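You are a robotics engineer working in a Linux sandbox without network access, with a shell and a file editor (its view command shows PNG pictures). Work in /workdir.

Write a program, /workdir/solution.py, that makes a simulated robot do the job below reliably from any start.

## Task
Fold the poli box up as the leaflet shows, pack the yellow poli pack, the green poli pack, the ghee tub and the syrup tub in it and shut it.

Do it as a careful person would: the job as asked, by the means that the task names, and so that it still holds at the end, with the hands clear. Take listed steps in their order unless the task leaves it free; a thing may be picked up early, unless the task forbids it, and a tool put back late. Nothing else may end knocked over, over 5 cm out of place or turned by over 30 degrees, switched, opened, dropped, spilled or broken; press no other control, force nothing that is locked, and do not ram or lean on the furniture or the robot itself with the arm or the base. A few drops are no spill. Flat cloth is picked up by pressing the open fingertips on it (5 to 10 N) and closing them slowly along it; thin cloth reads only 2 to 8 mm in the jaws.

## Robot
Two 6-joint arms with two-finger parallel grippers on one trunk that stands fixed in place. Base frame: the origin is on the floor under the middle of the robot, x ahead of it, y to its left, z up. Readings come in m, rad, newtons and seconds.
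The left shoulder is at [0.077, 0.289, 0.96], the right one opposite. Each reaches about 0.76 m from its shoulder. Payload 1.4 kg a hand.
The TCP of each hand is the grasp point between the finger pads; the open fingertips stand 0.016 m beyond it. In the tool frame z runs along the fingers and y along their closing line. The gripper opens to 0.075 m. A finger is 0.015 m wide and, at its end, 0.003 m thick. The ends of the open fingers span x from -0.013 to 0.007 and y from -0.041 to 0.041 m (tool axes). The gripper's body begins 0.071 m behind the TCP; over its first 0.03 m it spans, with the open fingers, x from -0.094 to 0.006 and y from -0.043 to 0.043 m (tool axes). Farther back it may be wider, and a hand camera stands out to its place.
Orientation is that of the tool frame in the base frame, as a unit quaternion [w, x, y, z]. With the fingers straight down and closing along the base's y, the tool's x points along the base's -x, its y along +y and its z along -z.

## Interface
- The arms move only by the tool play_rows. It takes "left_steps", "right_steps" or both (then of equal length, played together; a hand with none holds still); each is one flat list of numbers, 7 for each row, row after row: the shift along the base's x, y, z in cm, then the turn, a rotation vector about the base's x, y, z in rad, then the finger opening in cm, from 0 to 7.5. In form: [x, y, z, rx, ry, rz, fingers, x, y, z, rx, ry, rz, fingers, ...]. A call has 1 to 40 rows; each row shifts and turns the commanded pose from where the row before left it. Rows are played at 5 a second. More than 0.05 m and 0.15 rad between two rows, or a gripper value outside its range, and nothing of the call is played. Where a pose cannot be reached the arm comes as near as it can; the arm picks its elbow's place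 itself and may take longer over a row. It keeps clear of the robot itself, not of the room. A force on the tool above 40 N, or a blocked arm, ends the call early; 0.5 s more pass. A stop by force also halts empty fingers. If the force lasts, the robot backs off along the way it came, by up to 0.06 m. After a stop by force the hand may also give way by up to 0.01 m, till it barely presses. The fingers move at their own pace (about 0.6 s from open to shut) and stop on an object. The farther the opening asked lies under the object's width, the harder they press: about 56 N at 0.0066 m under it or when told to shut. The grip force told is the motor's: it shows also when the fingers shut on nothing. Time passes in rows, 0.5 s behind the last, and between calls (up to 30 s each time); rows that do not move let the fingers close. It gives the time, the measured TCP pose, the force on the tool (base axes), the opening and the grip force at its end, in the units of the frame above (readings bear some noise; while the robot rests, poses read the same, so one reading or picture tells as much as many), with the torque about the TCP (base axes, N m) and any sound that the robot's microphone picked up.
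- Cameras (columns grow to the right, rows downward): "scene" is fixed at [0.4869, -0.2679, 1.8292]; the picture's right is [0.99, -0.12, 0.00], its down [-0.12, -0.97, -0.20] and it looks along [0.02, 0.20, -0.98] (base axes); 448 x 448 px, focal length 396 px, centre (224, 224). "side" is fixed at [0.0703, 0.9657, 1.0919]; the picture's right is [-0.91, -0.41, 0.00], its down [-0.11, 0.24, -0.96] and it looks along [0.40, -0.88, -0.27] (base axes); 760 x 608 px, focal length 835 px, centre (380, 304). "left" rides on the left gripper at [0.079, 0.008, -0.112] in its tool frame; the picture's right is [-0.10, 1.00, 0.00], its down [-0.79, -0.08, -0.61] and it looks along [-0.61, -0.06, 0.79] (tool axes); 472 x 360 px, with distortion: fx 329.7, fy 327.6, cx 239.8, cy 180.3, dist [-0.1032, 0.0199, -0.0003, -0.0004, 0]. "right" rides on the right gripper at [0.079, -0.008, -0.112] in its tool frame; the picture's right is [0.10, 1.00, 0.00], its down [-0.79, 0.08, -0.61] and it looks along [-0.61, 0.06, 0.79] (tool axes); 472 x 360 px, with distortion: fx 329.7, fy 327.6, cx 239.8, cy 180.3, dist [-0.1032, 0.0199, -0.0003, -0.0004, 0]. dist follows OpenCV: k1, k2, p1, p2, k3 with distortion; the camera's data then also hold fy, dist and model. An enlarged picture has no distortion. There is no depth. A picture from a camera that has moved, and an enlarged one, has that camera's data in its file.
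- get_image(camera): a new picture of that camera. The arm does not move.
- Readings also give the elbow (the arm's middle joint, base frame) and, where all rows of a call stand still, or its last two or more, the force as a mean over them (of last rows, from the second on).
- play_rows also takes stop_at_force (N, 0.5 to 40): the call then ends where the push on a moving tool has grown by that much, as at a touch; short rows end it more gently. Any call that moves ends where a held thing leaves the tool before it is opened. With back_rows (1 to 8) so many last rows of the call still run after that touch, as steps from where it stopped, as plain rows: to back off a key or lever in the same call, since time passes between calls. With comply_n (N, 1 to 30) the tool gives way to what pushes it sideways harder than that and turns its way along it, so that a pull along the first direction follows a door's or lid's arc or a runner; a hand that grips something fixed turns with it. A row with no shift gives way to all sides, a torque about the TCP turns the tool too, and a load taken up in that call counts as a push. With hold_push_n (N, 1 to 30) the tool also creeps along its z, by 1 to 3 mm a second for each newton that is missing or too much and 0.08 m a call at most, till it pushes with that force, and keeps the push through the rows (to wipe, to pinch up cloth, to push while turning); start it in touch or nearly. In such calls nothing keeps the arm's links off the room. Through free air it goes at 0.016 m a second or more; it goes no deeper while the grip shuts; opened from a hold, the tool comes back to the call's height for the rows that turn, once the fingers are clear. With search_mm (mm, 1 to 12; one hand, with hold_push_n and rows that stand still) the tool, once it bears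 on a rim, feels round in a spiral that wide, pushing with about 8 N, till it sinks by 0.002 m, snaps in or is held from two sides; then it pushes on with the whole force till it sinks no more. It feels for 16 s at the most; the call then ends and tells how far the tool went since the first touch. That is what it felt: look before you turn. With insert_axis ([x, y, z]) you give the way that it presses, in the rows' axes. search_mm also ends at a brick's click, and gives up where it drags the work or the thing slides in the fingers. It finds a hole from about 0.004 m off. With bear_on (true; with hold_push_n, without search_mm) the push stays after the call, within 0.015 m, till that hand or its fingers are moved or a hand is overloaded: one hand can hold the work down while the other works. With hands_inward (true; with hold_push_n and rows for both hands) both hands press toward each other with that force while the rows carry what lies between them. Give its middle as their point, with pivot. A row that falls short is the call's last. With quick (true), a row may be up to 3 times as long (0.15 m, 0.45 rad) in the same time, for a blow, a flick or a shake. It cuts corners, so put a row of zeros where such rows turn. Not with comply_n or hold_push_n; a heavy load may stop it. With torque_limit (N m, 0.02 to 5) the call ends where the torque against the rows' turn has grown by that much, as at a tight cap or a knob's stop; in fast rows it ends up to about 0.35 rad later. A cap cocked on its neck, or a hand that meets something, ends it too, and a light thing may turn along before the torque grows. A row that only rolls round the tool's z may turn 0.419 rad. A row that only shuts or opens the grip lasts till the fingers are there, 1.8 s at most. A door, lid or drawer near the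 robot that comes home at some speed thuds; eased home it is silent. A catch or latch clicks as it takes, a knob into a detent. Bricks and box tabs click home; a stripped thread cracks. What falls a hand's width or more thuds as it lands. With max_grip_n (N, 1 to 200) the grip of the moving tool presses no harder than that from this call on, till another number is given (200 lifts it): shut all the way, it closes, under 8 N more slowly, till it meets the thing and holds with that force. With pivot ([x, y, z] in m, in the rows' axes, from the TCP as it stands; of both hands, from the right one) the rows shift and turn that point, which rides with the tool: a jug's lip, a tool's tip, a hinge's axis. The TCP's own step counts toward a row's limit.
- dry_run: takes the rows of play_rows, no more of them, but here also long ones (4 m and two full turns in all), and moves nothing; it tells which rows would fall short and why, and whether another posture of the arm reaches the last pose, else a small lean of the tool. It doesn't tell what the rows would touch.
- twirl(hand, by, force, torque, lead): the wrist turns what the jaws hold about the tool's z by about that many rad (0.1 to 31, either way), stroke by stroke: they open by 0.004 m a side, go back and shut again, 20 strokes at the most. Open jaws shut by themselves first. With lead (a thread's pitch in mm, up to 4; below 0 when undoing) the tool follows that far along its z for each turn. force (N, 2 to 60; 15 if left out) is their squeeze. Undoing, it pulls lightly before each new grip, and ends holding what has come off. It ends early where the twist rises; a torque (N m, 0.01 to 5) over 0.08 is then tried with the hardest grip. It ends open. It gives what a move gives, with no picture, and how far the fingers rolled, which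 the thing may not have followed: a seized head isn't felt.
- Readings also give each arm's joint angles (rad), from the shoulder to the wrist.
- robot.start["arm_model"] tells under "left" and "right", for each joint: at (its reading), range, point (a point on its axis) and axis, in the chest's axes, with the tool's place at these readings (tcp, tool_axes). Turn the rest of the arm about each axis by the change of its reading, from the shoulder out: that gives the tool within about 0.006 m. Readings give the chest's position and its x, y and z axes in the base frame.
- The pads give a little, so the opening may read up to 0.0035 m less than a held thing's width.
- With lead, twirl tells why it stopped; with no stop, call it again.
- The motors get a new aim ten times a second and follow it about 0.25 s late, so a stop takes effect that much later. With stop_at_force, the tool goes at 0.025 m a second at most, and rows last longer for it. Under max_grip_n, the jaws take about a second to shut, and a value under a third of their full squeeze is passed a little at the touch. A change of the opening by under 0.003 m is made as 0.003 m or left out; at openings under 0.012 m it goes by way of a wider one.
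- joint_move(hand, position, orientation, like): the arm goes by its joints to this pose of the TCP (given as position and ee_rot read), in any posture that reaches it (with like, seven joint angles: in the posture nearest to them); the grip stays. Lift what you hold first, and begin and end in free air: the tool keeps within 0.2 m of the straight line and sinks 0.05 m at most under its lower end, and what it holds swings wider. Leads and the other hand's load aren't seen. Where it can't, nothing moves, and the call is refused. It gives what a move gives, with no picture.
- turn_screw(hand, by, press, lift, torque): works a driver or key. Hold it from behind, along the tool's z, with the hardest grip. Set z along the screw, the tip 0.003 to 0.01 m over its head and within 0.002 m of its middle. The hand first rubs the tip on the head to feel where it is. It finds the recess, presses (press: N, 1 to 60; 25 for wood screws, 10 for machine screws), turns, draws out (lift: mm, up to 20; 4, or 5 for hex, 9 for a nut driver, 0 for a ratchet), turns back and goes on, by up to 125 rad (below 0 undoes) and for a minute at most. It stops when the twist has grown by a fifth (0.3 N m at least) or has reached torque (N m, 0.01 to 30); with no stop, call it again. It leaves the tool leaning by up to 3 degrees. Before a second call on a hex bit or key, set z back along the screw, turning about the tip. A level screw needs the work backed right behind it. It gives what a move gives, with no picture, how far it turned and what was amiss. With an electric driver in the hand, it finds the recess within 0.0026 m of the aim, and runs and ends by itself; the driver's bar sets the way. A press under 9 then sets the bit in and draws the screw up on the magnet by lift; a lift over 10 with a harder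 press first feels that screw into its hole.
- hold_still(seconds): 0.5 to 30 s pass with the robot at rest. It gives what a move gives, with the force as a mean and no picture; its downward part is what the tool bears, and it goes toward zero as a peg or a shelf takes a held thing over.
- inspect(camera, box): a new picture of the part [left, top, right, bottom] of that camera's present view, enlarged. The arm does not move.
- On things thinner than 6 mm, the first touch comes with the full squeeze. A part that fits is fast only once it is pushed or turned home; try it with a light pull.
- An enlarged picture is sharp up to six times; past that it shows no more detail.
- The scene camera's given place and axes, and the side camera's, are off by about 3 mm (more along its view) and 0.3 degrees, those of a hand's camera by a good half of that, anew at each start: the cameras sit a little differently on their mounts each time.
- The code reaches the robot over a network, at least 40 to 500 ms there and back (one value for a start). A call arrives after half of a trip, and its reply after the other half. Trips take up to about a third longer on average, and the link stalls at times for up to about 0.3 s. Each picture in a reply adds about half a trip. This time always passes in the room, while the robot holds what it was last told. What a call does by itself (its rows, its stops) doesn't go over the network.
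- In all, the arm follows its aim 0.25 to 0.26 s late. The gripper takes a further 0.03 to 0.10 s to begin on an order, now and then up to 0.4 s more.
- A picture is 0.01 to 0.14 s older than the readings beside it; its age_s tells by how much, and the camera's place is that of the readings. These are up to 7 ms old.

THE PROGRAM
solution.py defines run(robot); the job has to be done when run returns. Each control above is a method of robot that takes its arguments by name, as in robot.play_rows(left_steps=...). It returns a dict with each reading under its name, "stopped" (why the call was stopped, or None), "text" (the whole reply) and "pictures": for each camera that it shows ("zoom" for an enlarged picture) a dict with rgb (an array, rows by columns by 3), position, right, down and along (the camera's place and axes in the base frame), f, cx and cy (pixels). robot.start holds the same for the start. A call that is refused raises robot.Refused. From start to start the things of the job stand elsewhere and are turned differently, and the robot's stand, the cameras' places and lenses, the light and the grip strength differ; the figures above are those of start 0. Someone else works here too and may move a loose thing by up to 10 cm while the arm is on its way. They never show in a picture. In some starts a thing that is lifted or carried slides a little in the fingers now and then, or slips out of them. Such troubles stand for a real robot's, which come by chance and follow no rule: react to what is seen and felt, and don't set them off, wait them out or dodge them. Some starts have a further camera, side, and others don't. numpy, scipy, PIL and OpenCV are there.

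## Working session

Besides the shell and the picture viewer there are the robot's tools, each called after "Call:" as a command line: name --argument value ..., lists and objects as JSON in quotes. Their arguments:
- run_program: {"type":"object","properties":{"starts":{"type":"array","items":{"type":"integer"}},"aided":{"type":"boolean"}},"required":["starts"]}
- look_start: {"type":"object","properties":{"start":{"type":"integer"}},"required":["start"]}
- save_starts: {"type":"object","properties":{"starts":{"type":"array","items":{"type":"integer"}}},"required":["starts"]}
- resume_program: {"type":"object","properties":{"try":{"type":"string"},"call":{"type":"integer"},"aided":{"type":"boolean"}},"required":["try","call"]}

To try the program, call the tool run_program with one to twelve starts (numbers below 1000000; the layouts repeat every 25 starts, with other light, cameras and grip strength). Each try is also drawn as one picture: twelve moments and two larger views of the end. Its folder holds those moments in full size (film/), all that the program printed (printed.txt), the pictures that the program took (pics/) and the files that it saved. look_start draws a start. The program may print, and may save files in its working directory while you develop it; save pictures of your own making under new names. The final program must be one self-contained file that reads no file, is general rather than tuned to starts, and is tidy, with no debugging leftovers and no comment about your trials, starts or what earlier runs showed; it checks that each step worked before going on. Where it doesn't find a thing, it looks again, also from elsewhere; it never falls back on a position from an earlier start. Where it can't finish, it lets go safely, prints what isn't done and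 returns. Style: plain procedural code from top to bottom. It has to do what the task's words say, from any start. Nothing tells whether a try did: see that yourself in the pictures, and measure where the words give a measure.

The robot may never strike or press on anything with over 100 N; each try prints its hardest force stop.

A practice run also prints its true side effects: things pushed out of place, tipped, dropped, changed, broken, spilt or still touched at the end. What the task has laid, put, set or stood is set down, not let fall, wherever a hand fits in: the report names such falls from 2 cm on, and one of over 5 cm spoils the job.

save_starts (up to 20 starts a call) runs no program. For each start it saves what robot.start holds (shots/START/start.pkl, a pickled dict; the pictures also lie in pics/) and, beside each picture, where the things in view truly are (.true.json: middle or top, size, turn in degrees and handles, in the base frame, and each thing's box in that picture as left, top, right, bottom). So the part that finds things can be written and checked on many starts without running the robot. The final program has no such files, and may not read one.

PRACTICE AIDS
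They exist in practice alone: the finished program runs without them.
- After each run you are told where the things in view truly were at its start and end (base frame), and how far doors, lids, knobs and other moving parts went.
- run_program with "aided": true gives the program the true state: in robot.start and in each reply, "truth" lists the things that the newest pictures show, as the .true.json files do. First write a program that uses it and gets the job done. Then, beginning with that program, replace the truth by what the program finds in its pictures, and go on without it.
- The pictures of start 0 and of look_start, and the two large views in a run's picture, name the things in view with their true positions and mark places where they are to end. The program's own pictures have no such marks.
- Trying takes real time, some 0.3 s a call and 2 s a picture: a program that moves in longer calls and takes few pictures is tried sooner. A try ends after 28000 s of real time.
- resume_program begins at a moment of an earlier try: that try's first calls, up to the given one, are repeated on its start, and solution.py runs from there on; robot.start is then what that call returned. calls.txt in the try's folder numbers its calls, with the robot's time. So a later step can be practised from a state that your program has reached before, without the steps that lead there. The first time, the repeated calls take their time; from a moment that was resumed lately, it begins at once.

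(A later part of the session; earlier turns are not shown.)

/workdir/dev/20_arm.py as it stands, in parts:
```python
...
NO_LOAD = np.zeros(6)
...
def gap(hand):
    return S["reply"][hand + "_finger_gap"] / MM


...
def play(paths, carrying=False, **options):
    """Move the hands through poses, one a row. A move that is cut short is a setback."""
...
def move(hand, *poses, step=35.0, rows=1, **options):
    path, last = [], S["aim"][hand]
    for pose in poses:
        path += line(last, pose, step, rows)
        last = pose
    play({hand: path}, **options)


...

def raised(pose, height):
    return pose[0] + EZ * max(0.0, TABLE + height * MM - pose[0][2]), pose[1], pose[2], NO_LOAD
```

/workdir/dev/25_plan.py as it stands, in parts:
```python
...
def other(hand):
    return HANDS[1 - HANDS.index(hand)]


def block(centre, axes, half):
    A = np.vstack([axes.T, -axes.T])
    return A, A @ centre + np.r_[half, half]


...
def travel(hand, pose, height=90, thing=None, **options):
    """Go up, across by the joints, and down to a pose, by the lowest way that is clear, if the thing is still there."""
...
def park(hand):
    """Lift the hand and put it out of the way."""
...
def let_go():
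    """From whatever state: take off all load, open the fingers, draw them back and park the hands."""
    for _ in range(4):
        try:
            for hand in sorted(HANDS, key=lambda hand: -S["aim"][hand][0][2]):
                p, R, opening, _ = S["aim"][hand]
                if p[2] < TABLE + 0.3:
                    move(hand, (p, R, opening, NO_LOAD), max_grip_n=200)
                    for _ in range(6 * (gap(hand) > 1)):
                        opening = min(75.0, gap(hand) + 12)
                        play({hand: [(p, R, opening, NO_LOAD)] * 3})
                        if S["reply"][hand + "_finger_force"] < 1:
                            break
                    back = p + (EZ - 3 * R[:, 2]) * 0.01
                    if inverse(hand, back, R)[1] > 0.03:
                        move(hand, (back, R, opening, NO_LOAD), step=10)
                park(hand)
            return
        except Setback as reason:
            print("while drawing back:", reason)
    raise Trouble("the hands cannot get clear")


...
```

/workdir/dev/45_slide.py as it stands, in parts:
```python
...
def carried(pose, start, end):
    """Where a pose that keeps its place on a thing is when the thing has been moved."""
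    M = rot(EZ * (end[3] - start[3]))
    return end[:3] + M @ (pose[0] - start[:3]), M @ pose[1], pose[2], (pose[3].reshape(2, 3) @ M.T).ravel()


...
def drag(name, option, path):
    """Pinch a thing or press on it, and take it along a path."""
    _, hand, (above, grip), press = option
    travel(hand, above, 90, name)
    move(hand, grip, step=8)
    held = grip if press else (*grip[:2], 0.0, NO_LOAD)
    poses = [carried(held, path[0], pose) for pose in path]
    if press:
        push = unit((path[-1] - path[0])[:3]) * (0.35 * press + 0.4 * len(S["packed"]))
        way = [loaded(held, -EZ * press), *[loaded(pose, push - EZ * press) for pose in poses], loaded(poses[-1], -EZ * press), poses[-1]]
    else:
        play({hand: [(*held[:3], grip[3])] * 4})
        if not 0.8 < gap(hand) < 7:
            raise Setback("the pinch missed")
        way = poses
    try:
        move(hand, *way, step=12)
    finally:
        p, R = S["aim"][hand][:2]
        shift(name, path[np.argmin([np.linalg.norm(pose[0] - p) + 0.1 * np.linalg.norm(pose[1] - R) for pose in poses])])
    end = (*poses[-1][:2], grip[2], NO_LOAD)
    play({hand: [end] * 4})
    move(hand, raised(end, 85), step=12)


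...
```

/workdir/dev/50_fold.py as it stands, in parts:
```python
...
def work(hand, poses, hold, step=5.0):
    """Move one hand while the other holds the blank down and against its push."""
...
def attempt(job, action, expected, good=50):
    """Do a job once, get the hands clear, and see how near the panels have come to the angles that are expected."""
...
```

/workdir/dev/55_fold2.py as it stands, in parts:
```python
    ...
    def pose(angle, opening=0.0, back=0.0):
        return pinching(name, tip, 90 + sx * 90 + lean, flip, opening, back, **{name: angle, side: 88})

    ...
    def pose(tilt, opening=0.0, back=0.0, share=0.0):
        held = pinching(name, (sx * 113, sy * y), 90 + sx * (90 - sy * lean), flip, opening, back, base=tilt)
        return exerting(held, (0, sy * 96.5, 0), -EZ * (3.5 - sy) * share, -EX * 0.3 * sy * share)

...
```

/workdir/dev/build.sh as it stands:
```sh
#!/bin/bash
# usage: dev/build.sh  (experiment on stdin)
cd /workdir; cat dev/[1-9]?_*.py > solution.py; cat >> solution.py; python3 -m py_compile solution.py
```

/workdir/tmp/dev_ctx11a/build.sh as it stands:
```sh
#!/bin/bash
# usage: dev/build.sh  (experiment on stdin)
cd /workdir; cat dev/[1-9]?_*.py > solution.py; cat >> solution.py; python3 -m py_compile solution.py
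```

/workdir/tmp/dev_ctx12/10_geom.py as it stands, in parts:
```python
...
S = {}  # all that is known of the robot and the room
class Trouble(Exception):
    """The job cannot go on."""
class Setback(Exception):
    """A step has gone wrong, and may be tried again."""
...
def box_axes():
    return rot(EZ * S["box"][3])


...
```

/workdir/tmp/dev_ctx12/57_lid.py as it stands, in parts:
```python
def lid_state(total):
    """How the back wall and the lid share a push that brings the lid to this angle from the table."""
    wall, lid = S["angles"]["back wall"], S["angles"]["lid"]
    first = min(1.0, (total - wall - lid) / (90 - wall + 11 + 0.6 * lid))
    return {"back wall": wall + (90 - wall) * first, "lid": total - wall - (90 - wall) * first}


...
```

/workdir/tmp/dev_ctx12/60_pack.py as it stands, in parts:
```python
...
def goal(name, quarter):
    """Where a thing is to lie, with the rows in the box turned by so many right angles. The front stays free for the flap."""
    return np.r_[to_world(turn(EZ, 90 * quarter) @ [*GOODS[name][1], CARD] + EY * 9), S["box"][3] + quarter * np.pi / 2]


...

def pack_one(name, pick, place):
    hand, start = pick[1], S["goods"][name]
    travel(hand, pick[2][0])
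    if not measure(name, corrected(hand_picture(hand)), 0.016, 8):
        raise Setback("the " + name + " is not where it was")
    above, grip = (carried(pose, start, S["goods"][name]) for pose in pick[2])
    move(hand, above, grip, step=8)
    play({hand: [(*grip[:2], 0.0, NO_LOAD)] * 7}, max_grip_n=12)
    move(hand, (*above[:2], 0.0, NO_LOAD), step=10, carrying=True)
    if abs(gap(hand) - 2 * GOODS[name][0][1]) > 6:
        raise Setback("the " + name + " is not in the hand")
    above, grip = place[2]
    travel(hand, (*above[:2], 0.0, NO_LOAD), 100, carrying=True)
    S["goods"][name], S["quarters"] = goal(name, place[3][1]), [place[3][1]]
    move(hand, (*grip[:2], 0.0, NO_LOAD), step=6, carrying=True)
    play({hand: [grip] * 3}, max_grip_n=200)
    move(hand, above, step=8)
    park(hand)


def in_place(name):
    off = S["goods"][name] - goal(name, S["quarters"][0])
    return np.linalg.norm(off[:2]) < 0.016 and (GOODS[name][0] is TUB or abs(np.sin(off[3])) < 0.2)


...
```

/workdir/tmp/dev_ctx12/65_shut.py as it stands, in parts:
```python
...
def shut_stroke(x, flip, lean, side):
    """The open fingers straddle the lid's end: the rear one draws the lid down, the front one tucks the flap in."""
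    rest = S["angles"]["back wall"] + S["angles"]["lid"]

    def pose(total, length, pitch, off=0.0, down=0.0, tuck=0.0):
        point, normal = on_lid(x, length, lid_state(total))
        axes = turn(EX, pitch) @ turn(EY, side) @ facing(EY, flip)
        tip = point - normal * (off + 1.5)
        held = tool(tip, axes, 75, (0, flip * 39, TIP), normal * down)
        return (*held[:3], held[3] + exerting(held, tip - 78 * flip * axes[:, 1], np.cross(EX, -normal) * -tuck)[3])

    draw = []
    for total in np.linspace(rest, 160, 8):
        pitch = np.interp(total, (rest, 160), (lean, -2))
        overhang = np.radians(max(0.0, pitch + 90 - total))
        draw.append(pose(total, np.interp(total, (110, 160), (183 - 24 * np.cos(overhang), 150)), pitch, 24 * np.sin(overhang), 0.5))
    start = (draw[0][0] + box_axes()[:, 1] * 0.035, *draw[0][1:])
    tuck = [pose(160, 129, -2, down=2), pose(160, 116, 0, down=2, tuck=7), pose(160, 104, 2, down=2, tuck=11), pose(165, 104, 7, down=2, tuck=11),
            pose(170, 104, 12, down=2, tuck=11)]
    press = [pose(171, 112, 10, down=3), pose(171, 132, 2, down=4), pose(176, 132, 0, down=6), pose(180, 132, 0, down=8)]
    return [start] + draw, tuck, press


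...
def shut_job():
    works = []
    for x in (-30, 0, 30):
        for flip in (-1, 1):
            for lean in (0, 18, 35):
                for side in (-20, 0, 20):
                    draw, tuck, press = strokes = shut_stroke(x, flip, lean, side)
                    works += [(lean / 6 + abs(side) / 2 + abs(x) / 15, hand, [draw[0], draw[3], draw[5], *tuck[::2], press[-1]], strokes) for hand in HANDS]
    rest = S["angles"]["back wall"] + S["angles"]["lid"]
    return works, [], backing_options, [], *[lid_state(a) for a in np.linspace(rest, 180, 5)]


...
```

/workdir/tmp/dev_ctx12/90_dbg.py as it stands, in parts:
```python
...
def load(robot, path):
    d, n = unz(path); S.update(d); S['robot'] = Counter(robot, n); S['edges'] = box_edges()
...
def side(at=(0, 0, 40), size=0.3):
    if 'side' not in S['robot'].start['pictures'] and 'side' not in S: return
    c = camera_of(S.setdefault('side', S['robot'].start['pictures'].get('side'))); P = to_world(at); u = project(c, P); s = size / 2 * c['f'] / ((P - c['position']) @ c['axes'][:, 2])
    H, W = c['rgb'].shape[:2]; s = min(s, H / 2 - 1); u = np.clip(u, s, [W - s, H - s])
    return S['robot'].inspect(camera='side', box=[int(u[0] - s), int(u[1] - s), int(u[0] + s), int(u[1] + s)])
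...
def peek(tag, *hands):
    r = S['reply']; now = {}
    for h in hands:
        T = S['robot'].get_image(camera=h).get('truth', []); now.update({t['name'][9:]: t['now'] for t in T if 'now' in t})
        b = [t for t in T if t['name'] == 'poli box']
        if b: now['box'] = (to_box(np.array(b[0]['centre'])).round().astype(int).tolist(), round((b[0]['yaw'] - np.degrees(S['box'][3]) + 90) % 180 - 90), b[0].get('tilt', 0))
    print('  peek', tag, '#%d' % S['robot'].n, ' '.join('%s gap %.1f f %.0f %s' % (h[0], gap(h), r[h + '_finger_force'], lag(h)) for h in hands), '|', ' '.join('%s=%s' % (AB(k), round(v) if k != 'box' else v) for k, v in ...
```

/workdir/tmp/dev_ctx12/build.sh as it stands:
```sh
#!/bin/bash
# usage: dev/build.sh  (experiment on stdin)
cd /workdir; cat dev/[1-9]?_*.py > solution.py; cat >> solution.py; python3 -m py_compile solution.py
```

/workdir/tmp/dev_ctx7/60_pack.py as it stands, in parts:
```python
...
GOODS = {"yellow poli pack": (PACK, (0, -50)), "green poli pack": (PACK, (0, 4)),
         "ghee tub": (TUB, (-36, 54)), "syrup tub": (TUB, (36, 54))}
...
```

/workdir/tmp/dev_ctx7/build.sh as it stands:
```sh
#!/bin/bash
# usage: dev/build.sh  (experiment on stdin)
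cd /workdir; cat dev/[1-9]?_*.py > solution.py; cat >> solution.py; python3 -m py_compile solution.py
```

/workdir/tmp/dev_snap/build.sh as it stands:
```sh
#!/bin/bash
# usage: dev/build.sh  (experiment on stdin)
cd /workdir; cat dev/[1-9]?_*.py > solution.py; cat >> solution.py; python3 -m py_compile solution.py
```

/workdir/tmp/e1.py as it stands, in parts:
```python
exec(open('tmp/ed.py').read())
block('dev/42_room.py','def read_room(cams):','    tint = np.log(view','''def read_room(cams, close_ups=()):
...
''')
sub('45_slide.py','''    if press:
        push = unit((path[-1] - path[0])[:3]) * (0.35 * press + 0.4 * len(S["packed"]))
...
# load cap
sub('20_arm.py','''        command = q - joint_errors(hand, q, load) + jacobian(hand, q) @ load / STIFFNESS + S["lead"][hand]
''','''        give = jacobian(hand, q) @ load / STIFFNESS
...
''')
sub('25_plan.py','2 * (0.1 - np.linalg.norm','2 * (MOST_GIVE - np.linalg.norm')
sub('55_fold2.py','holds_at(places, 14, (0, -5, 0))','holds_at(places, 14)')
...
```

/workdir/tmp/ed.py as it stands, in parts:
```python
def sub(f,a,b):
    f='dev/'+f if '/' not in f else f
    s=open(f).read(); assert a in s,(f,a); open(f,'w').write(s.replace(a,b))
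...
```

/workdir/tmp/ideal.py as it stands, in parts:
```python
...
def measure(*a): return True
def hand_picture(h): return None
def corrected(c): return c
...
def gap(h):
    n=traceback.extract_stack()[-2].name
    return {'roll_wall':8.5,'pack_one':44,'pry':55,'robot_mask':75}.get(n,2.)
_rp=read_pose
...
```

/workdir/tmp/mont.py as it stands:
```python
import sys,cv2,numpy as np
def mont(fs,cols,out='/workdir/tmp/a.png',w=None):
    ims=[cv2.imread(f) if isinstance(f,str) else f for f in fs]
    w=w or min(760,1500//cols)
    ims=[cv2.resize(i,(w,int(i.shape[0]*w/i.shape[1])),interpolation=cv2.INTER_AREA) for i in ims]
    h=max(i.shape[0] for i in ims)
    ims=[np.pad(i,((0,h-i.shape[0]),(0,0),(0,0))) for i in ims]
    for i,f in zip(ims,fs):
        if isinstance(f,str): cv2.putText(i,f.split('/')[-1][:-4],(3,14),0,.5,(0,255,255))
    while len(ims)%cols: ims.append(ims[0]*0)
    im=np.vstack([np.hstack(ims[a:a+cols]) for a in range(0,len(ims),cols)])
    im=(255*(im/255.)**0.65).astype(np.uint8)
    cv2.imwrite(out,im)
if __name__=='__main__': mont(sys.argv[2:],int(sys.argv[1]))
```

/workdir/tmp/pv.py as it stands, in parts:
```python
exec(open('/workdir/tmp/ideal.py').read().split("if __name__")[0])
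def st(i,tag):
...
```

```bash
cd /workdir; export OMP_NUM_THREADS=1
cat > tmp/e2.py <<'E'
exec(open('tmp/ed.py').read())
sub('25_plan.py','move(hand, (p, R, opening, NO_LOAD), max_grip_n=200)','move(hand, (p, R, opening, NO_LOAD))')
sub('25_plan.py','''                        play({hand: [(p, R, opening, NO_LOAD)] * 3})
''','''                        play({hand: [(p, R, opening, NO_LOAD)] * 3}, max_grip_n=200)
''')
block('60_pack.py','def pack_one','def in_place','''def shut(pose):
    return *pose[:2], 0.0, NO_LOAD


def pack_one(name, pick, place):
    hand, start = pick[1], S["goods"][name]

    def held():
        return abs(gap(hand) - 2 * GOODS[name][0][1]) < 6

    def lay(above, grip):
        travel(hand, shut(above), 100, carrying=True)
        move(hand, shut(grip), step=6, carrying=True)
        play({hand: [grip] * 3}, max_grip_n=200)

    travel(hand, pick[2][0])
    if not measure(name, corrected(hand_picture(hand)), 0.016, 8):
        raise Setback("the " + name + " is not where it was")
    above, grip = (carried(pose, start, S["goods"][name]) for pose in pick[2])
    move(hand, above, grip, step=8)
    play({hand: [shut(grip)] * 7}, max_grip_n=12)
    if held():
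        move(hand, shut(above), step=10, carrying=True)
    if not held():
        raise Setback("the " + name + " is not in the hand")
    try:
        lay(*place[2])
    except Setback:
        if held():
            lay(above, grip)
        else:
            S["goods"][name] = np.r_[S["aim"][hand][0][:2], S["goods"][name][2:]]
        raise
    S["goods"][name], S["quarters"] = goal(name, place[3][1]), [place[3][1]]
    move(hand, place[2][0], step=8)
    park(hand)


''')
sub('45_slide.py','held = grip if press else (*grip[:2], 0.0, NO_LOAD)','held = grip if press else shut(grip)')
sub('60_pack.py','''def shut(pose):
    return *pose[:2], 0.0, NO_LOAD


''','')
sub('20_arm.py','def raised(pose, height):','''def shut(pose):
    return (*pose[:2], 0.0, NO_LOAD)


def raised(pose, height):''')
sub('tmp/ideal.py',"'pack_one':44","'held':44")
E
python3 tmp/e2.py; grep -n 'shut\b' dev/*.py | grep -v '"""' | head -20; sed -n '/== shut/,$p' runs/082_start23/log.txt | grep -v 'hardest' | cut -c1-220 | head -50;  sed -n '/== shut/,$p' runs/082_start5/log.txt | grep -v 'hardest' | cut -c1-220 | head -20; for s in 7 16; do sed -n '/== shut/,$p' runs/080_start$s/log.txt | grep -v 'hardest' | cut -c1-220 | head -12; done
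```

```text
dev/20_arm.py:216:def shut(pose):
dev/45_slide.py:137:        shut = S["angles"]["back wall"] > 45
dev/45_slide.py:138:        for x, y, z in [] if grips else [(0, -91, 51)] if shut else [(x, y, CARD + 1) for x in (-45, 0, 45) for y in (-50, 0, 50)]:
dev/45_slide.py:139:            for yaw in (90, 270) if shut else range(0, 360, 30):
dev/45_slide.py:142:        fixed, riding = [tray_solid()], [] if shut else sweeping([{}], SIDES)
dev/45_slide.py:166:    held = grip if press else shut(grip)
dev/60_pack.py:96:        travel(hand, shut(above), 100, carrying=True)
dev/60_pack.py:97:        move(hand, shut(grip), step=6, carrying=True)
dev/60_pack.py:105:    play({hand: [shut(grip)] * 7}, max_grip_n=12)
dev/60_pack.py:107:        move(hand, shut(above), step=10, carrying=True)
dev/65_shut.py:84:    raise Trouble("the lid does not stay shut")
dev/70_run.py:36:         "fold the lid": fold_lid, "pack the goods": pack_goods, "shut the box": shut_box}
== shut the box
shut_lid BW=88 L=93 LF=87
  slide tray [372, -18, 127] -> [672, -278, 137]
    see tray #500 q0.97  d[-1, 1, 1]
  slide box [520, 161, 32] -> [360, 121, 212]
    see box #510 q0.99  d[6, -1, 0] err[-2, 1, 0] 
    see box #520 q0.99  d[4, -1, -1] err[-2, 0, 0] 
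  ready [365, 119, 211] merit 47 l c6 [0, 139, 182] t24 r63 r c12 [30, 103, 38] t29 r39 cpu 13
      work lag [  1 -17  -4] F [ 0  0 -7]
    see box #533 q0.46 NO d[0, 0, 0] err[14, -61, 14] BW=32 L=12 LF=45
    see box #534 WIDE q0.96  d[-17, 61, -15] err[-3, 0, 0] BW=41 L=27 LLW=85 LF=48
    see box #535 q0.98  d[0, 0, 0] err[-3, 0, 0] BW=41 L=27 LLW=86 LF=48
@535 done t=2017 real=1462
shut_lid BW=88 L=93 LF=87
  ready [348, 180, 197] merit -inf l c5 [-30, 79, 193] t12 r38 r c12 [0, 103, 38] t29 r61 cpu 4
      work lag [-6  9 21] F [ -3   1 -21]
    see box #547 q0.92  d[0, 10, -4] err[-3, 0, 1] BW=87 L=76 LF=82
@547 done t=2117 real=1515
shut_lid BW=88 L=93 LF=87
  ready [349, 190, 193] merit -inf l c2 [-30, -81, 100] t2 r16 r c12 [0, 103, 38] t29 r67 cpu 1
      work lag [ 0 -6  5] F [  2  -1 -11]
    see box #559 q0.56 NO d[0, 0, 0] err[6, -35, 0] BW=87 L=76 LF=82(51)
    see box #560 WIDE q0.84  d[-9, 35, 1] err[-4, 0, 0] BW=89 L=4 LLW=99 LF=55(51)
    see box #561 q0.66  d[2, 0, 0] err[-2, 0, 0] BW=24 L=87 LLW=78 LF=41(51)
@561 done t=2175 real=1591
shut_lid BW=88 L=93 LF=87
  ready [341, 225, 193] merit 25 l c15 [-30, 13, 148] t23 r12 r c12 [0, 103, 38] t29 r-100 cpu 6
   >> 562 travel/shut_lid/attempt/_ ['left hand out of reach, approached as far as the arm can: row 23 (row 23: joint 4 at its end (1 is at the shoulder); short by 0.011 m and 0.035 rad)']
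setback: a pose was out of reach
    see tray #565 q0.97  d[0, 0, 0]
    see box #566 q0.63  d[0, 0, 0] err[-2, 1, 0] BW=27 L=83 LF=39(51)
@566 done t=2234 real=1618
shut_lid BW=88 L=93 LF=87
  ready [341, 226, 193] merit -inf l c15 [-30, 12, 151] t23 r12 r c12 [0, 103, 38] t29 r-100 cpu 6
      work lag [-8 61 56] F [  2   0 -27]
    see box #580 q0.26 NO d[0, 0, 0] err[38, -81, 13] BW=27 L=83(52) LLW=78(90) LF=39(64)
    see box #581 WIDE q0.68  d[-40, 82, -13] err[-2, 1, 0] BW=52 L=79(52) LLW=78(90) LF=97(64)
    see box #582 q0.68  d[0, 0, 0] err[-3, 1, 0] BW=32 L=78(52) LLW=79(90) LF=40(64)
@582 done t=2306 real=1722
shut_lid BW=88 L=93 LF=87
  slide box [300, 308, 180] -> [380, -12, 200]
    see box #592 q0.64  d[0, 4, 0] err[-1, 2, 1] LLW=84 RLW=92
  ready [381, -8, 201] merit 34 l c13 [0, 14, 156] t23 r-102 r c9 [-30, 103, 38] t15 r-26 cpu 9
      work lag [-1 84 60] F [ -3   2 -24]
   >> 602 travel/park/attempt/_ ['stopped in row 6 (left hand): the held thing left the tool; the commanded pose is now the measured one']
    see box #606 q0.15 NO d[0, 0, 0] err[42, -170, -42] BW=31 L=77 LF=42
    see box #607 WIDE q0.29 NO d[0, 0, 0] err[42, -170, -42] BW=31 L=77 LF=42
    see box #610 left WIDE q0.38 NO d[0, 0, 0] err[42, -170, -42] BW=31(16) L=77(57) LF=42
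    see box #613 left WIDE q0.34 NO d[0, 0, 0] err[42, -170, -42] BW=31(16) L=77(57) LLW=84(94) LF=42(67)
    see box #616 right WIDE q0.39 NO d[0, 0, 0] err[42, -170, -42] BW=31(16) L=77(57) LF=42(67)
== shut the box
shut_lid BW=88 L=93 LF=87
  slide tray [415, 15, 51] -> [675, -225, 41]
    see tray #432 q0.75  d[-1, 5, 0]
  slide box [340, 268, 16] -> [460, 148, 136]
    see box #442 q0.96  d[-2, -4, -1] err[-8, -2, 0] 
  ready [458, 144, 135] merit 36 l c2 [30, 130, 195] t0 r-5 r c3 [30, 103, 38] t26 r-66 cpu 9
      work lag [ 2  4 -7] F [-8 -6 -5]
    see box #455 q0.95  d[0, -1, -3] err[-8, -2, 0] BW=87 L=96 LF=87
@455 done t=1638 real=1247
@455 stage shut the box t=1638 real=1247
  slide tray [675, -220, 41] -> [635, 20, 41]
    see tray #465 q0.66  d[6, 5, 0]
  slide tray [641, 25, 41] -> [621, 5, 41]
    see tray #475 q0.67  d[3, -1, 0]
  slide tray [624, 4, 42] -> [624, 4, 42]
  slide tray [624, 4, 42] -> [624, 4, 42]
END 475 real 1282 LS=91 RS=89 LFE=90 RFE=90 LBE=90 RBE=90 FW=90 WT=90 IW=90 BW=87 L=96 LLW=91 RLW=93 LF=87
== shut the box
shut_lid BW=89 L=92 LF=87
  ready [381, -111, 16] merit 51 r c10 [0, 122, 197] t20 r30 l c3 [30, 103, 38] t26 r42 cpu 0
      work lag [-13  15  14] F [  7  -1 -20]
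    see box #439 q0.82  d[-4, -6, -6] err[4, -2, 0] LS=95 BW=86 L=86 LF=75
@439 done t=1521 real=1035
@439 stage shut the box t=1521 real=1035
END 439 real 1035 LS=95 RS=88 LFE=90 RFE=90 LBE=90 RBE=89 FW=90 WT=90 IW=90 BW=86 L=86 LLW=92 RLW=93 LF=75
== shut the box
shut_lid BW=89 L=92 LF=87
  slide tray [558, -119, 49] -> [658, -219, 39]
    see tray #447 q0.24 NO d[0, 0, 0]
    see tray #448 WIDE q0.75  d[-2, 37, 17]
    see tray #449 q0.96  d[1, 0, 0]
  slide box [387, 104, 1] -> [347, 104, -139]
    see box #459 q0.95  d[1, 1, 0] err[-4, -2, 0] 
  ready [349, 105, -139] merit 38 l c8 [-30, 160, 175] t24 r71 r c12 [0, 103, 38] t29 r30 cpu 9
      work lag [  1 -19 -13] F [1 1 1]
    see box #472 q0.96  d[0, 1, 0] err[-3, -2, 0] BW=23 L=21 LF=57
@472 done t=1539 real=1064
```

```bash
cd /workdir; export OMP_NUM_THREADS=1
exec 3>&1; python3 - <<'E'
exec(open('tmp/ed.py').read())
sub('45_slide.py','''        shut = S["angles"]["back wall"] > 45
        for x, y, z in [] if grips else [(0, -91, 51)] if shut else''','''        closed = S["angles"]["back wall"] + S["angles"]["lid"] > 150
        for x, y, z in [] if grips else [(0, -91, 51)] if closed else''')
sub('45_slide.py','(90, 270) if shut else','(90, 270) if closed else')
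sub('45_slide.py','[] if shut else sweeping','[] if closed else sweeping')
sub('65_shut.py','for lean in (0, 18, 35):','for lean in (-12, 0, 15):')
sub('65_shut.py','(lean / 6 + abs(side) / 2','(max(lean, 0) / 3 + abs(side) / 2')
sub('65_shut.py','183 - 24 * np.cos(overhang), 150)), pitch, 24 * np.sin(overhang), 0.5)','183 - 33 * np.cos(overhang), 150)), pitch, 33 * np.sin(overhang), 0.5)')
E
(tmp/allideal.sh 0 7 $(seq 0 24) &) ; ls runs/082_start23/pics | grep side | head -2
cat > tmp/x2.py <<'E'
def see(tag, *hands):
    peek(tag, *hands); side((0, 0, 50), .32)
def shut_lid(hand, strokes, hold):
    draw, tuck, press = strokes
    backing, rest = (*hold[2][0][:3], NO_LOAD), dict(S["angles"])
    behind = (backing[0] + box_axes()[:, 1] * 0.02, *backing[1:])
    travel(hand, draw[0], 200, "box")
    move(hand, *draw[1:], step=10)
    see('drawn', hand)
    S["angles"].update(lid_state(160))
    travel(other(hand), behind, 110)
    S["angles"] = rest
    move(other(hand), backing, step=5)
    for k, p in enumerate(tuck + press):
        work(hand, [p], hold)
        if k in (0, 2, 4, 6, 8): see(k, hand, other(hand))
    move(hand, (*press[-1][:3], NO_LOAD), raised(press[-1], 110), step=6)
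    move(other(hand), backing, behind, step=5)
def run(robot):
    sys.stdout = open('log.txt', 'w', buffering=1)
    load(robot, '/workdir/runs/082_start23/state_535.pkz')
    try:
        import glob, json
        g = sorted(glob.glob('/workdir/runs/082_start23/pics/*side.json'))
        if g: S['side'] = dict(json.load(open(g[0])), rgb=np.zeros((608, 760, 3)))
        attempt(shut_job, shut_lid, {"back wall": 88.0, "lid": 93.0, "lid flap": 87.0}, 44)
    except Exception: traceback.print_exc(file=sys.stdout)
E
cat runs/082_start23/pics/*side.json | head -c 600; dev/build.sh < tmp/x2.py
```

```text
000_side.json
000_side.png
{"position": [0.0998, 1.0734, 1.1318], "right": [-0.9503, -0.3114, 0.0], "down": [-0.0864, 0.2638, -0.9607], "along": [0.2991, -0.9129, -0.2776], "f": 835.2, "cx": 380.0, "cy": 304.0, "age_s": 0.037}
```

Call:
resume_program --try "082_start23" --call 535 --aided true

```text
start 23: the program ran to its end; ended at 2189 s after 50 calls; force stops 0; side effects: poli tray was pushed out of place; picture: runs/085_start23/film.png
truly, at the start (base frame, m): poli box middle [0.305, 0.173, 0.741], turned 67.0 degrees; poli pack middle [0.678, -0.068, 0.757], turned -133.0 degrees; poli box inside top [0.303, 0.174, 0.743], turned 67.0 degrees; poli pack middle [0.619, -0.013, 0.757], turned -133.0 degrees; ghee tub middle [0.587, 0.077, 0.759], turned -133.0 degrees; syrup tub middle [0.526, 0.011, 0.759], turned -133.0 degrees; poli box back wall middle [0.194, 0.221, 0.741], turned to -0.0 degrees (shut 90.0, open 0.0); poli box left side middle [0.259, 0.067, 0.741], turned to 0.0 degrees (shut 90.0, open 0.0); poli box right side middle [0.351, 0.279, 0.741], turned to 0.0 degrees (shut 90.0, open 0.0); poli box front wall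 middle [0.416, 0.125, 0.741], turned to -0.0 degrees (shut 90.0, open 0.0); poli box left back ear middle [0.149, 0.115, 0.741], turned to 0.0 degrees (shut 90.0, open 0.0); poli box right back ear middle [0.24, 0.327, 0.741], turned to 0.0 degrees (shut 90.0, open 0.0); poli box wall top middle [0.441, 0.114, 0.741], turned to -0.0 degrees (shut 90.0, open 0.0); poli box left front ear middle [0.371, 0.018, 0.741], turned to -0.0 degrees (shut 90.0, open 0.0); poli box right front ear middle [0.463, 0.231, 0.741], turned to -0.0 degrees (shut 90.0, open 0.0); poli box inner wall middle [0.465, 0.104, 0.741], turned to 0.0 degrees (shut 90.0, open 0.0)
truly, at the end (base frame, m): poli box middle [0.339, 0.339, 0.741], turned -179.0 degrees; poli pack middle [0.336, 0.377, 0.756], turned 2.0 degrees; poli box inside top [0.339, 0.337, 0.743], turned -179.0 degrees; poli pack middle [0.337, 0.324, 0.756], turned -176.0 degrees; ghee tub middle [0.376, 0.282, 0.758], turned 92.0 degrees; syrup tub middle [0.302, 0.276, 0.758], turned 32.0 degrees; poli box lid flap middle [0.342, 0.146, 0.941], turned to 60.0 degrees (shut 90.0, open 0.0); poli box right lid wing middle [0.256, 0.18, 0.849], turned to 93.2 degrees (shut 90.0, open 0.0)
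truly, parts that move: poli box back wall turns from 90 (shut) to 0 (open) degrees: -0 at the start, -4.4 to 90.3 on the way, 14.9 at the end; poli box left side turns from 90 (shut) to 0 (open) degrees: 0 at the start, 0 to 159.2 on the way, 89.6 at the end; poli box right side turns from 90 (shut) to 0 (open) degrees: 0 at the start, 0 to 152.5 on the way, 89.7 at the end; poli box front wall turns from 90 (shut) to 0 (open) degrees: -0 at the start, -1.2 to 90.3 on the way, 89.4 at the end; poli box left back ear turns from 90 (shut) to 0 (open) degrees: 0 at the start, -73.2 to 151.8 on the way, 89.1 at the end; poli box right back ear turns from 90 (shut) to 0 (open) degrees: 0 at the start, -45.1 to 157.9 on the way, 92.8 at the end; poli box wall top turns from 90 (shut) to 0 (open) degrees: -0 at the start, -0.1 to 96.3 on the way, 90.8 at the end; poli box left front ear turns from 90 (shut) to 0 (open) degrees: -0 at the start, -73.3 to 157.7 on the way, 89.6 at the end
```

```bash
cd /workdir; W=250 tmp/L runs/085_start23/log.txt | grep -v hardest; python3 tmp/mont.py 3 $(ls runs/085_start23/pics/*zoom.png | tail -11 | head -9)
```

```text
shut_lid BW=88 L=93 LF=87
 slide box [348, 180, 197] -> [328, 160, 177]
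 see box #545 q0.97 d[3, 2, 1] err[-2, 0, 0] 
 ready [331, 162, 178] merit 46 l c0 [0, 76, 192] t0 r32 r c12 [0, 103, 38] t29 r63 cpu 7
 peek drawn #550 l gap 74.9 f 1 lag [-4 28 25] F [ 2 -6 -16] | L=68 LF=56 RLW=93 LBE=89 BW=50 RBE=92 LS=90 RS=90 WT=91 IW=88 B=([5, -95, 1], 0, 0)
 work lag [-5 14 25] F [ 1 0 -17]
 peek 0 #556 l gap 74.9 f 1 lag [-5 14 25] F [ 1 0 -17] r gap 0.0 f 37 lag [ 2 4 -1] F [-4 -4 0] | L=68 LF=66 LLW=84 BW=49 RLW=93 LBE=89 RBE=92 LS=90 RS=90 WT=91 B=([5, -96, 1], 0, 0)
 work lag [-4 30 27] F [ -1 2 -19]
 work lag [-3 57 27] F [ -1 0 -16]
 peek 2 #561 l gap 74.5 f 0 lag [-3 57 27] F [ -1 0 -16] r gap 0.0 f 37 lag [ -5 -46 20] F [ 0 -1 1] | L=91 LF=91 BW=15 LLW=84 LBE=89 RLW=93 RBE=92 LS=90 RS=90 WT=91 B=([5, -96, 1], 0, 0)
 work lag [-5 66 41] F [ 0 -1 -19]
 work lag [-8 55 30] F [ -1 2 -12]
 peek 4 #566 l gap 74.9 f 0 lag [-8 55 30] F [ -1 2 -12] r gap 0.0 f 37 lag [ -8 -52 24] F [5 3 0] | L=102 LF=106 LLW=84 BW=0 LBE=92 RLW=93 RBE=93 LS=90 RS=90 WT=91 B=([5, -96, 1], 0, 0)
 work lag [-16 27 28] F [ 1 -4 -17]
 work lag [-15 42 22] F [ -2 -4 -13]
 peek 6 #571 l gap 75.3 f 1 lag [-15 42 22] F [ -2 -4 -13] r gap 0.0 f 37 lag [ 1 2 -1] F [-2 -2 0] | L=102 LF=92 LLW=84 LBE=95 RLW=93 BW=0 RBE=93 LS=90 RS=90 WT=91 B=([-3, -120, 1], -2, 0)
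 work lag [-16 45 32] F [ -3 -1 -22]
 work lag [-16 46 41] F [ -4 -1 -30]
 peek 8 #576 l gap 75.3 f 1 lag [-16 46 41] F [ -4 -1 -30] r gap 0.0 f 37 lag [1 1 0] F [0 0 0] | L=102 LF=92 LLW=84 LBE=89 RLW=93 BW=0 RBE=93 LS=90 RS=90 WT=91 B=([-3, -120, 2], -2, 0)
 see box #583 q0.34 NO d[0, 0, 0] err[-8, -177, -3] BW=41 L=27 LF=48(60)
 see box #584 WIDE q0.60 d[7, 144, 3] err[-1, -32, 0] BW=68 L=104 LF=87(60)
 see box #585 q0.61 d[0, 0, 0] err[-1, -32, 0] BW=70 L=104 LF=87(60)
```

View /workdir/tmp/a.png

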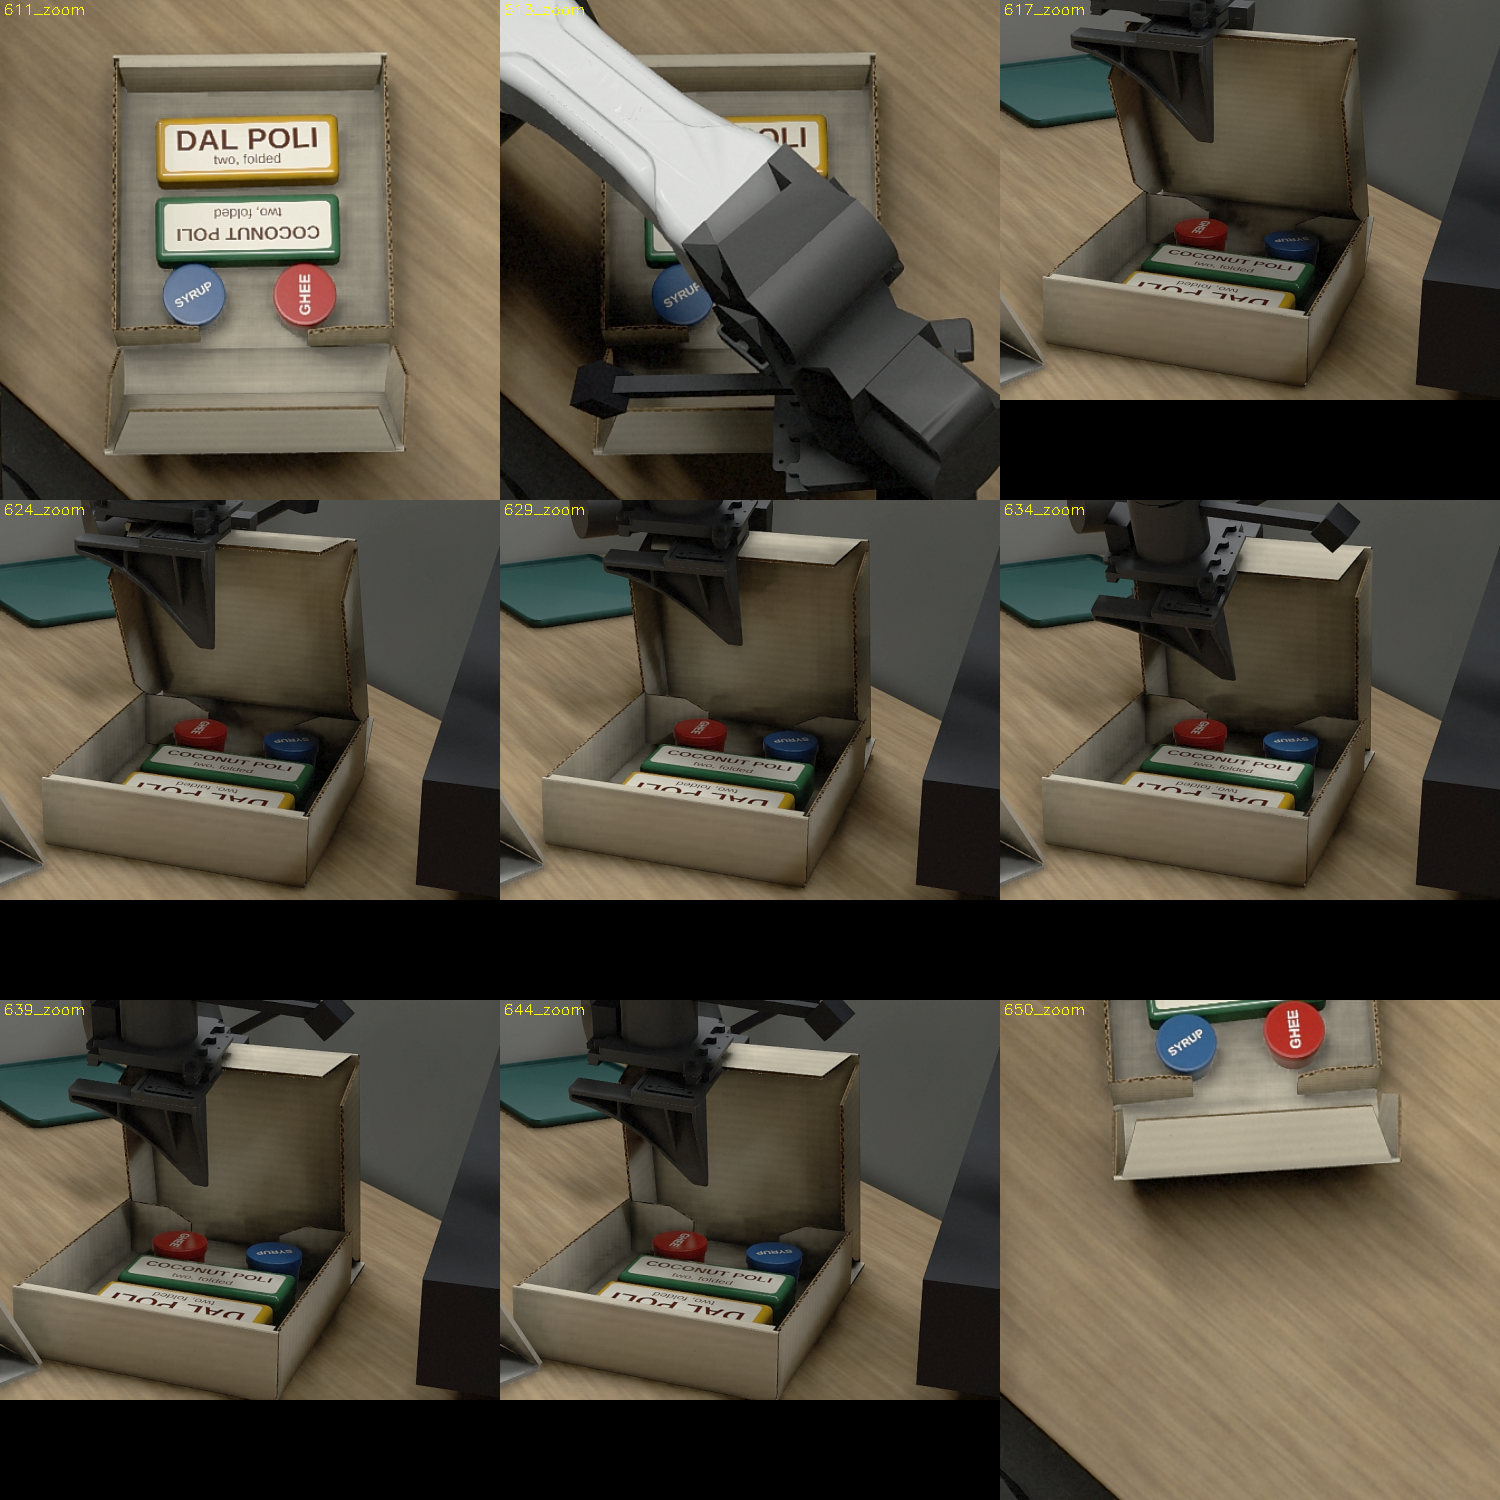

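```bash
cd /workdir; export OMP_NUM_THREADS=1
cat > tmp/x3.py <<'E'
def see(tag, *hands):
    peek(tag, *hands); side((0, 60, 80), .32)
def shut_lid(hand, strokes, hold):
    draw, tuck, press = strokes
    travel(hand, draw[0], 200, "box")
    for k, p in enumerate(draw[1:-1]):
        move(hand, p, step=10); see('%d' % k, hand)
    raise Trouble('end')
def run(robot):
    sys.stdout = open('log.txt', 'w', buffering=1)
    load(robot, '/workdir/runs/082_start23/state_535.pkz')
    try:
        import glob, json
        g = sorted(glob.glob('/workdir/runs/082_start23/pics/*side.json'))
        if g: S['side'] = dict(json.load(open(g[0])), rgb=np.zeros((608, 760, 3)))
        attempt(shut_job, shut_lid, {"back wall": 88.0, "lid": 93.0, "lid flap": 87.0}, 44)
    except Trouble: pass
    except Exception: traceback.print_exc(file=sys.stdout)
E
dev/build.sh < tmp/x3.py; grep -l DONE tmp/ideal/*.txt | wc -l
```

```text
23
```

Call:
resume_program --try "082_start23" --call 535 --aided true

```text
start 23: the program ran to its end; ended at 2115 s after 34 calls; force stops 0; side effects: poli tray was pushed out of place; poli box lid is still touched; picture: runs/086_start23/film.png
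truly, at the start (base frame, m): poli box middle [0.305, 0.173, 0.741], turned 67.0 degrees; poli pack middle [0.678, -0.068, 0.757], turned -133.0 degrees; poli box inside top [0.303, 0.174, 0.743], turned 67.0 degrees; poli pack middle [0.619, -0.013, 0.757], turned -133.0 degrees; ghee tub middle [0.587, 0.077, 0.759], turned -133.0 degrees; syrup tub middle [0.526, 0.011, 0.759], turned -133.0 degrees; poli box back wall middle [0.194, 0.221, 0.741], turned to -0.0 degrees (shut 90.0, open 0.0); poli box left side middle [0.259, 0.067, 0.741], turned to 0.0 degrees (shut 90.0, open 0.0); poli box right side middle [0.351, 0.279, 0.741], turned to 0.0 degrees (shut 90.0, open 0.0); poli box front wall middle [0.416, 0.125, 0.741], turned to -0.0 degrees (shut 90.0, open 0.0); poli box left back ear middle [0.149, 0.115, 0.741], turned to 0.0 degrees (shut 90.0, open 0.0); poli box right back ear middle [0.24, 0.327, 0.741], turned to 0.0 degrees (shut 90.0, open 0.0); poli box wall top middle [0.441, 0.114, 0.741], turned to -0.0 degrees (shut 90.0, open 0.0); poli box left front ear middle [0.371, 0.018, 0.741], turned to -0.0 degrees (shut 90.0, open 0.0); poli box right front ear middle [0.463, 0.231, 0.741], turned to -0.0 degrees (shut 90.0, open 0.0); poli box inner wall middle [0.465, 0.104, 0.741], turned to 0.0 degrees (shut 90.0, open 0.0)
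truly, at the end (base frame, m): poli box middle [0.327, 0.249, 0.741], turned 178.0 degrees; poli pack middle [0.326, 0.287, 0.756], turned -1.0 degrees; poli box inside top [0.327, 0.247, 0.743], turned 178.0 degrees; poli pack middle [0.324, 0.228, 0.756], turned 179.0 degrees; ghee tub middle [0.361, 0.18, 0.758], turned 87.0 degrees; syrup tub middle [0.287, 0.182, 0.758], turned 28.0 degrees; poli box lid flap middle [0.326, 0.221, 0.941], turned to 57.9 degrees (shut 90.0, open 0.0); poli box lid middle [0.324, 0.16, 0.858], turned to 70.6 degrees (shut 90.0, open 0.0); poli box left lid wing middle [0.414, 0.176, 0.852], turned to 83.3 degrees (shut 90.0, open 0.0); poli box right lid wing middle [0.239, 0.181, 0.852], turned to 93.2 degrees (shut 90.0, open 0.0); poli box left back ear middle [0.389, 0.153, 0.766], turned to 88.6 degrees (shut 90.0, open 0.0); poli box left side middle [0.419, 0.246, 0.766], turned to 89.2 degrees (shut 90.0, open 0.0); poli box back wall middle [0.324, 0.136, 0.759], turned to 46.1 degrees (shut 90.0, open 0.0); poli box right back ear middle [0.26, 0.159, 0.766], turned to 91.9 degrees (shut 90.0, open 0.0); poli box wall top middle [0.33, 0.342, 0.789], turned to 90.8 degrees (shut 90.0, open 0.0); poli box right side middle [0.236, 0.252, 0.766], turned to 89.7 degrees (shut 90.0, open 0.0)
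truly, parts that move: poli box back wall turns from 90 (shut) to 0 (open) degrees: -0 at the start, -0 to 46.1 on the way, 46.1 at the end; poli box left side turns from 90 (shut) to 0 (open) degrees: 0 at the start, 0 to 90.3 on the way, 89.2 at the end; poli box right side turns from 90 (shut) to 0 (open) degrees: 0 at the start, 0 to 89.8 on the way, 89.7 at the end; poli box front wall turns from 90 (shut) to 0 (open) degrees: -0 at the start, -0 to 89.4 on the way, 89.4 at the end; poli box left back ear turns from 90 (shut) to 0 (open) degrees: 0 at the start, 0 to 89.1 on the way, 88.6 at the end; poli box right back ear turns from 90 (shut) to 0 (open) degrees: 0 at the start, 0 to 92.6 on the way, 91.9 at the end; poli box wall top turns from 90 (shut) to 0 (open) degrees: -0 at the start, -0 to 90.9 on the way, 90.8 at the end; poli box left front ear turns from 90 (shut) to 0 (open) degrees: -0 at the start, -0 to -0 on the way, -0 at the end
```

```bash
cd /workdir; W=250 tmp/L runs/086_start23/log.txt | grep -v hardest; python3 tmp/mont.py 3 $(ls runs/086_start23/pics/*zoom.png | tail -6)
```

```text
shut_lid BW=88 L=93 LF=87
 slide box [348, 180, 197] -> [328, 160, 177]
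 see box #545 q0.98 d[4, 2, 1] err[-2, 1, 0] 
 ready [332, 162, 178] merit 46 l c0 [0, 77, 192] t0 r33 r c12 [0, 103, 38] t29 r63 cpu 7
 peek 0 #550 l gap 74.9 f 0 lag [-12 4 17] F [ 8 -6 -10] | LF=103 L=86 LLW=85 RLW=93 LBE=89 BW=0 RBE=93 LS=90 RS=90 WT=91 B=([3, -4, 1], -4, 0)
 peek 1 #553 l gap 74.9 f 0 lag [-9 -3 10] F [ 11 -8 -10] | LF=82 L=86 LLW=85 RLW=93 LBE=89 BW=14 RBE=93 LS=90 RS=90 WT=91 B=([4, -4, 1], -4, 0)
 peek 2 #556 l gap 74.9 f 0 lag [-5 -4 8] F [ 9 -5 -8] | LF=67 L=79 LLW=85 RLW=93 LBE=89 BW=33 RBE=93 LS=90 RS=90 WT=91 B=([4, -4, 1], -4, 0)
 peek 3 #559 l gap 74.9 f 0 lag [-3 -4 7] F [11 -4 -9] | LF=58 L=68 LLW=85 RLW=93 LBE=89 LS=90 RBE=93 WT=91 BW=42 RS=90 B=([4, -4, 1], -4, 0)
 peek 4 #562 l gap 74.9 f 0 lag [-5 4 11] F [ 6 -3 -9] | LF=58 L=71 LLW=85 RLW=93 WT=91 LS=90 LBE=89 RS=90 RBE=93 IW=88 B=([5, -16, 1], -2, 0)
 peek 5 #565 l gap 74.9 f 0 lag [-6 13 16] F [ 4 -2 -11] | LF=58 L=71 LLW=85 RLW=93 WT=91 LS=90 LBE=89 RBE=93 BW=45 RS=90 B=([5, -47, 1], -1, 0)
 peek 6 #568 l gap 74.9 f 0 lag [-2 13 16] F [-3 1 -8] | LF=58 L=71 LLW=83 RLW=93 LBE=89 LS=89 BW=46 RBE=92 WT=91 RS=90 B=([8, -87, 1], 0, 0)
```

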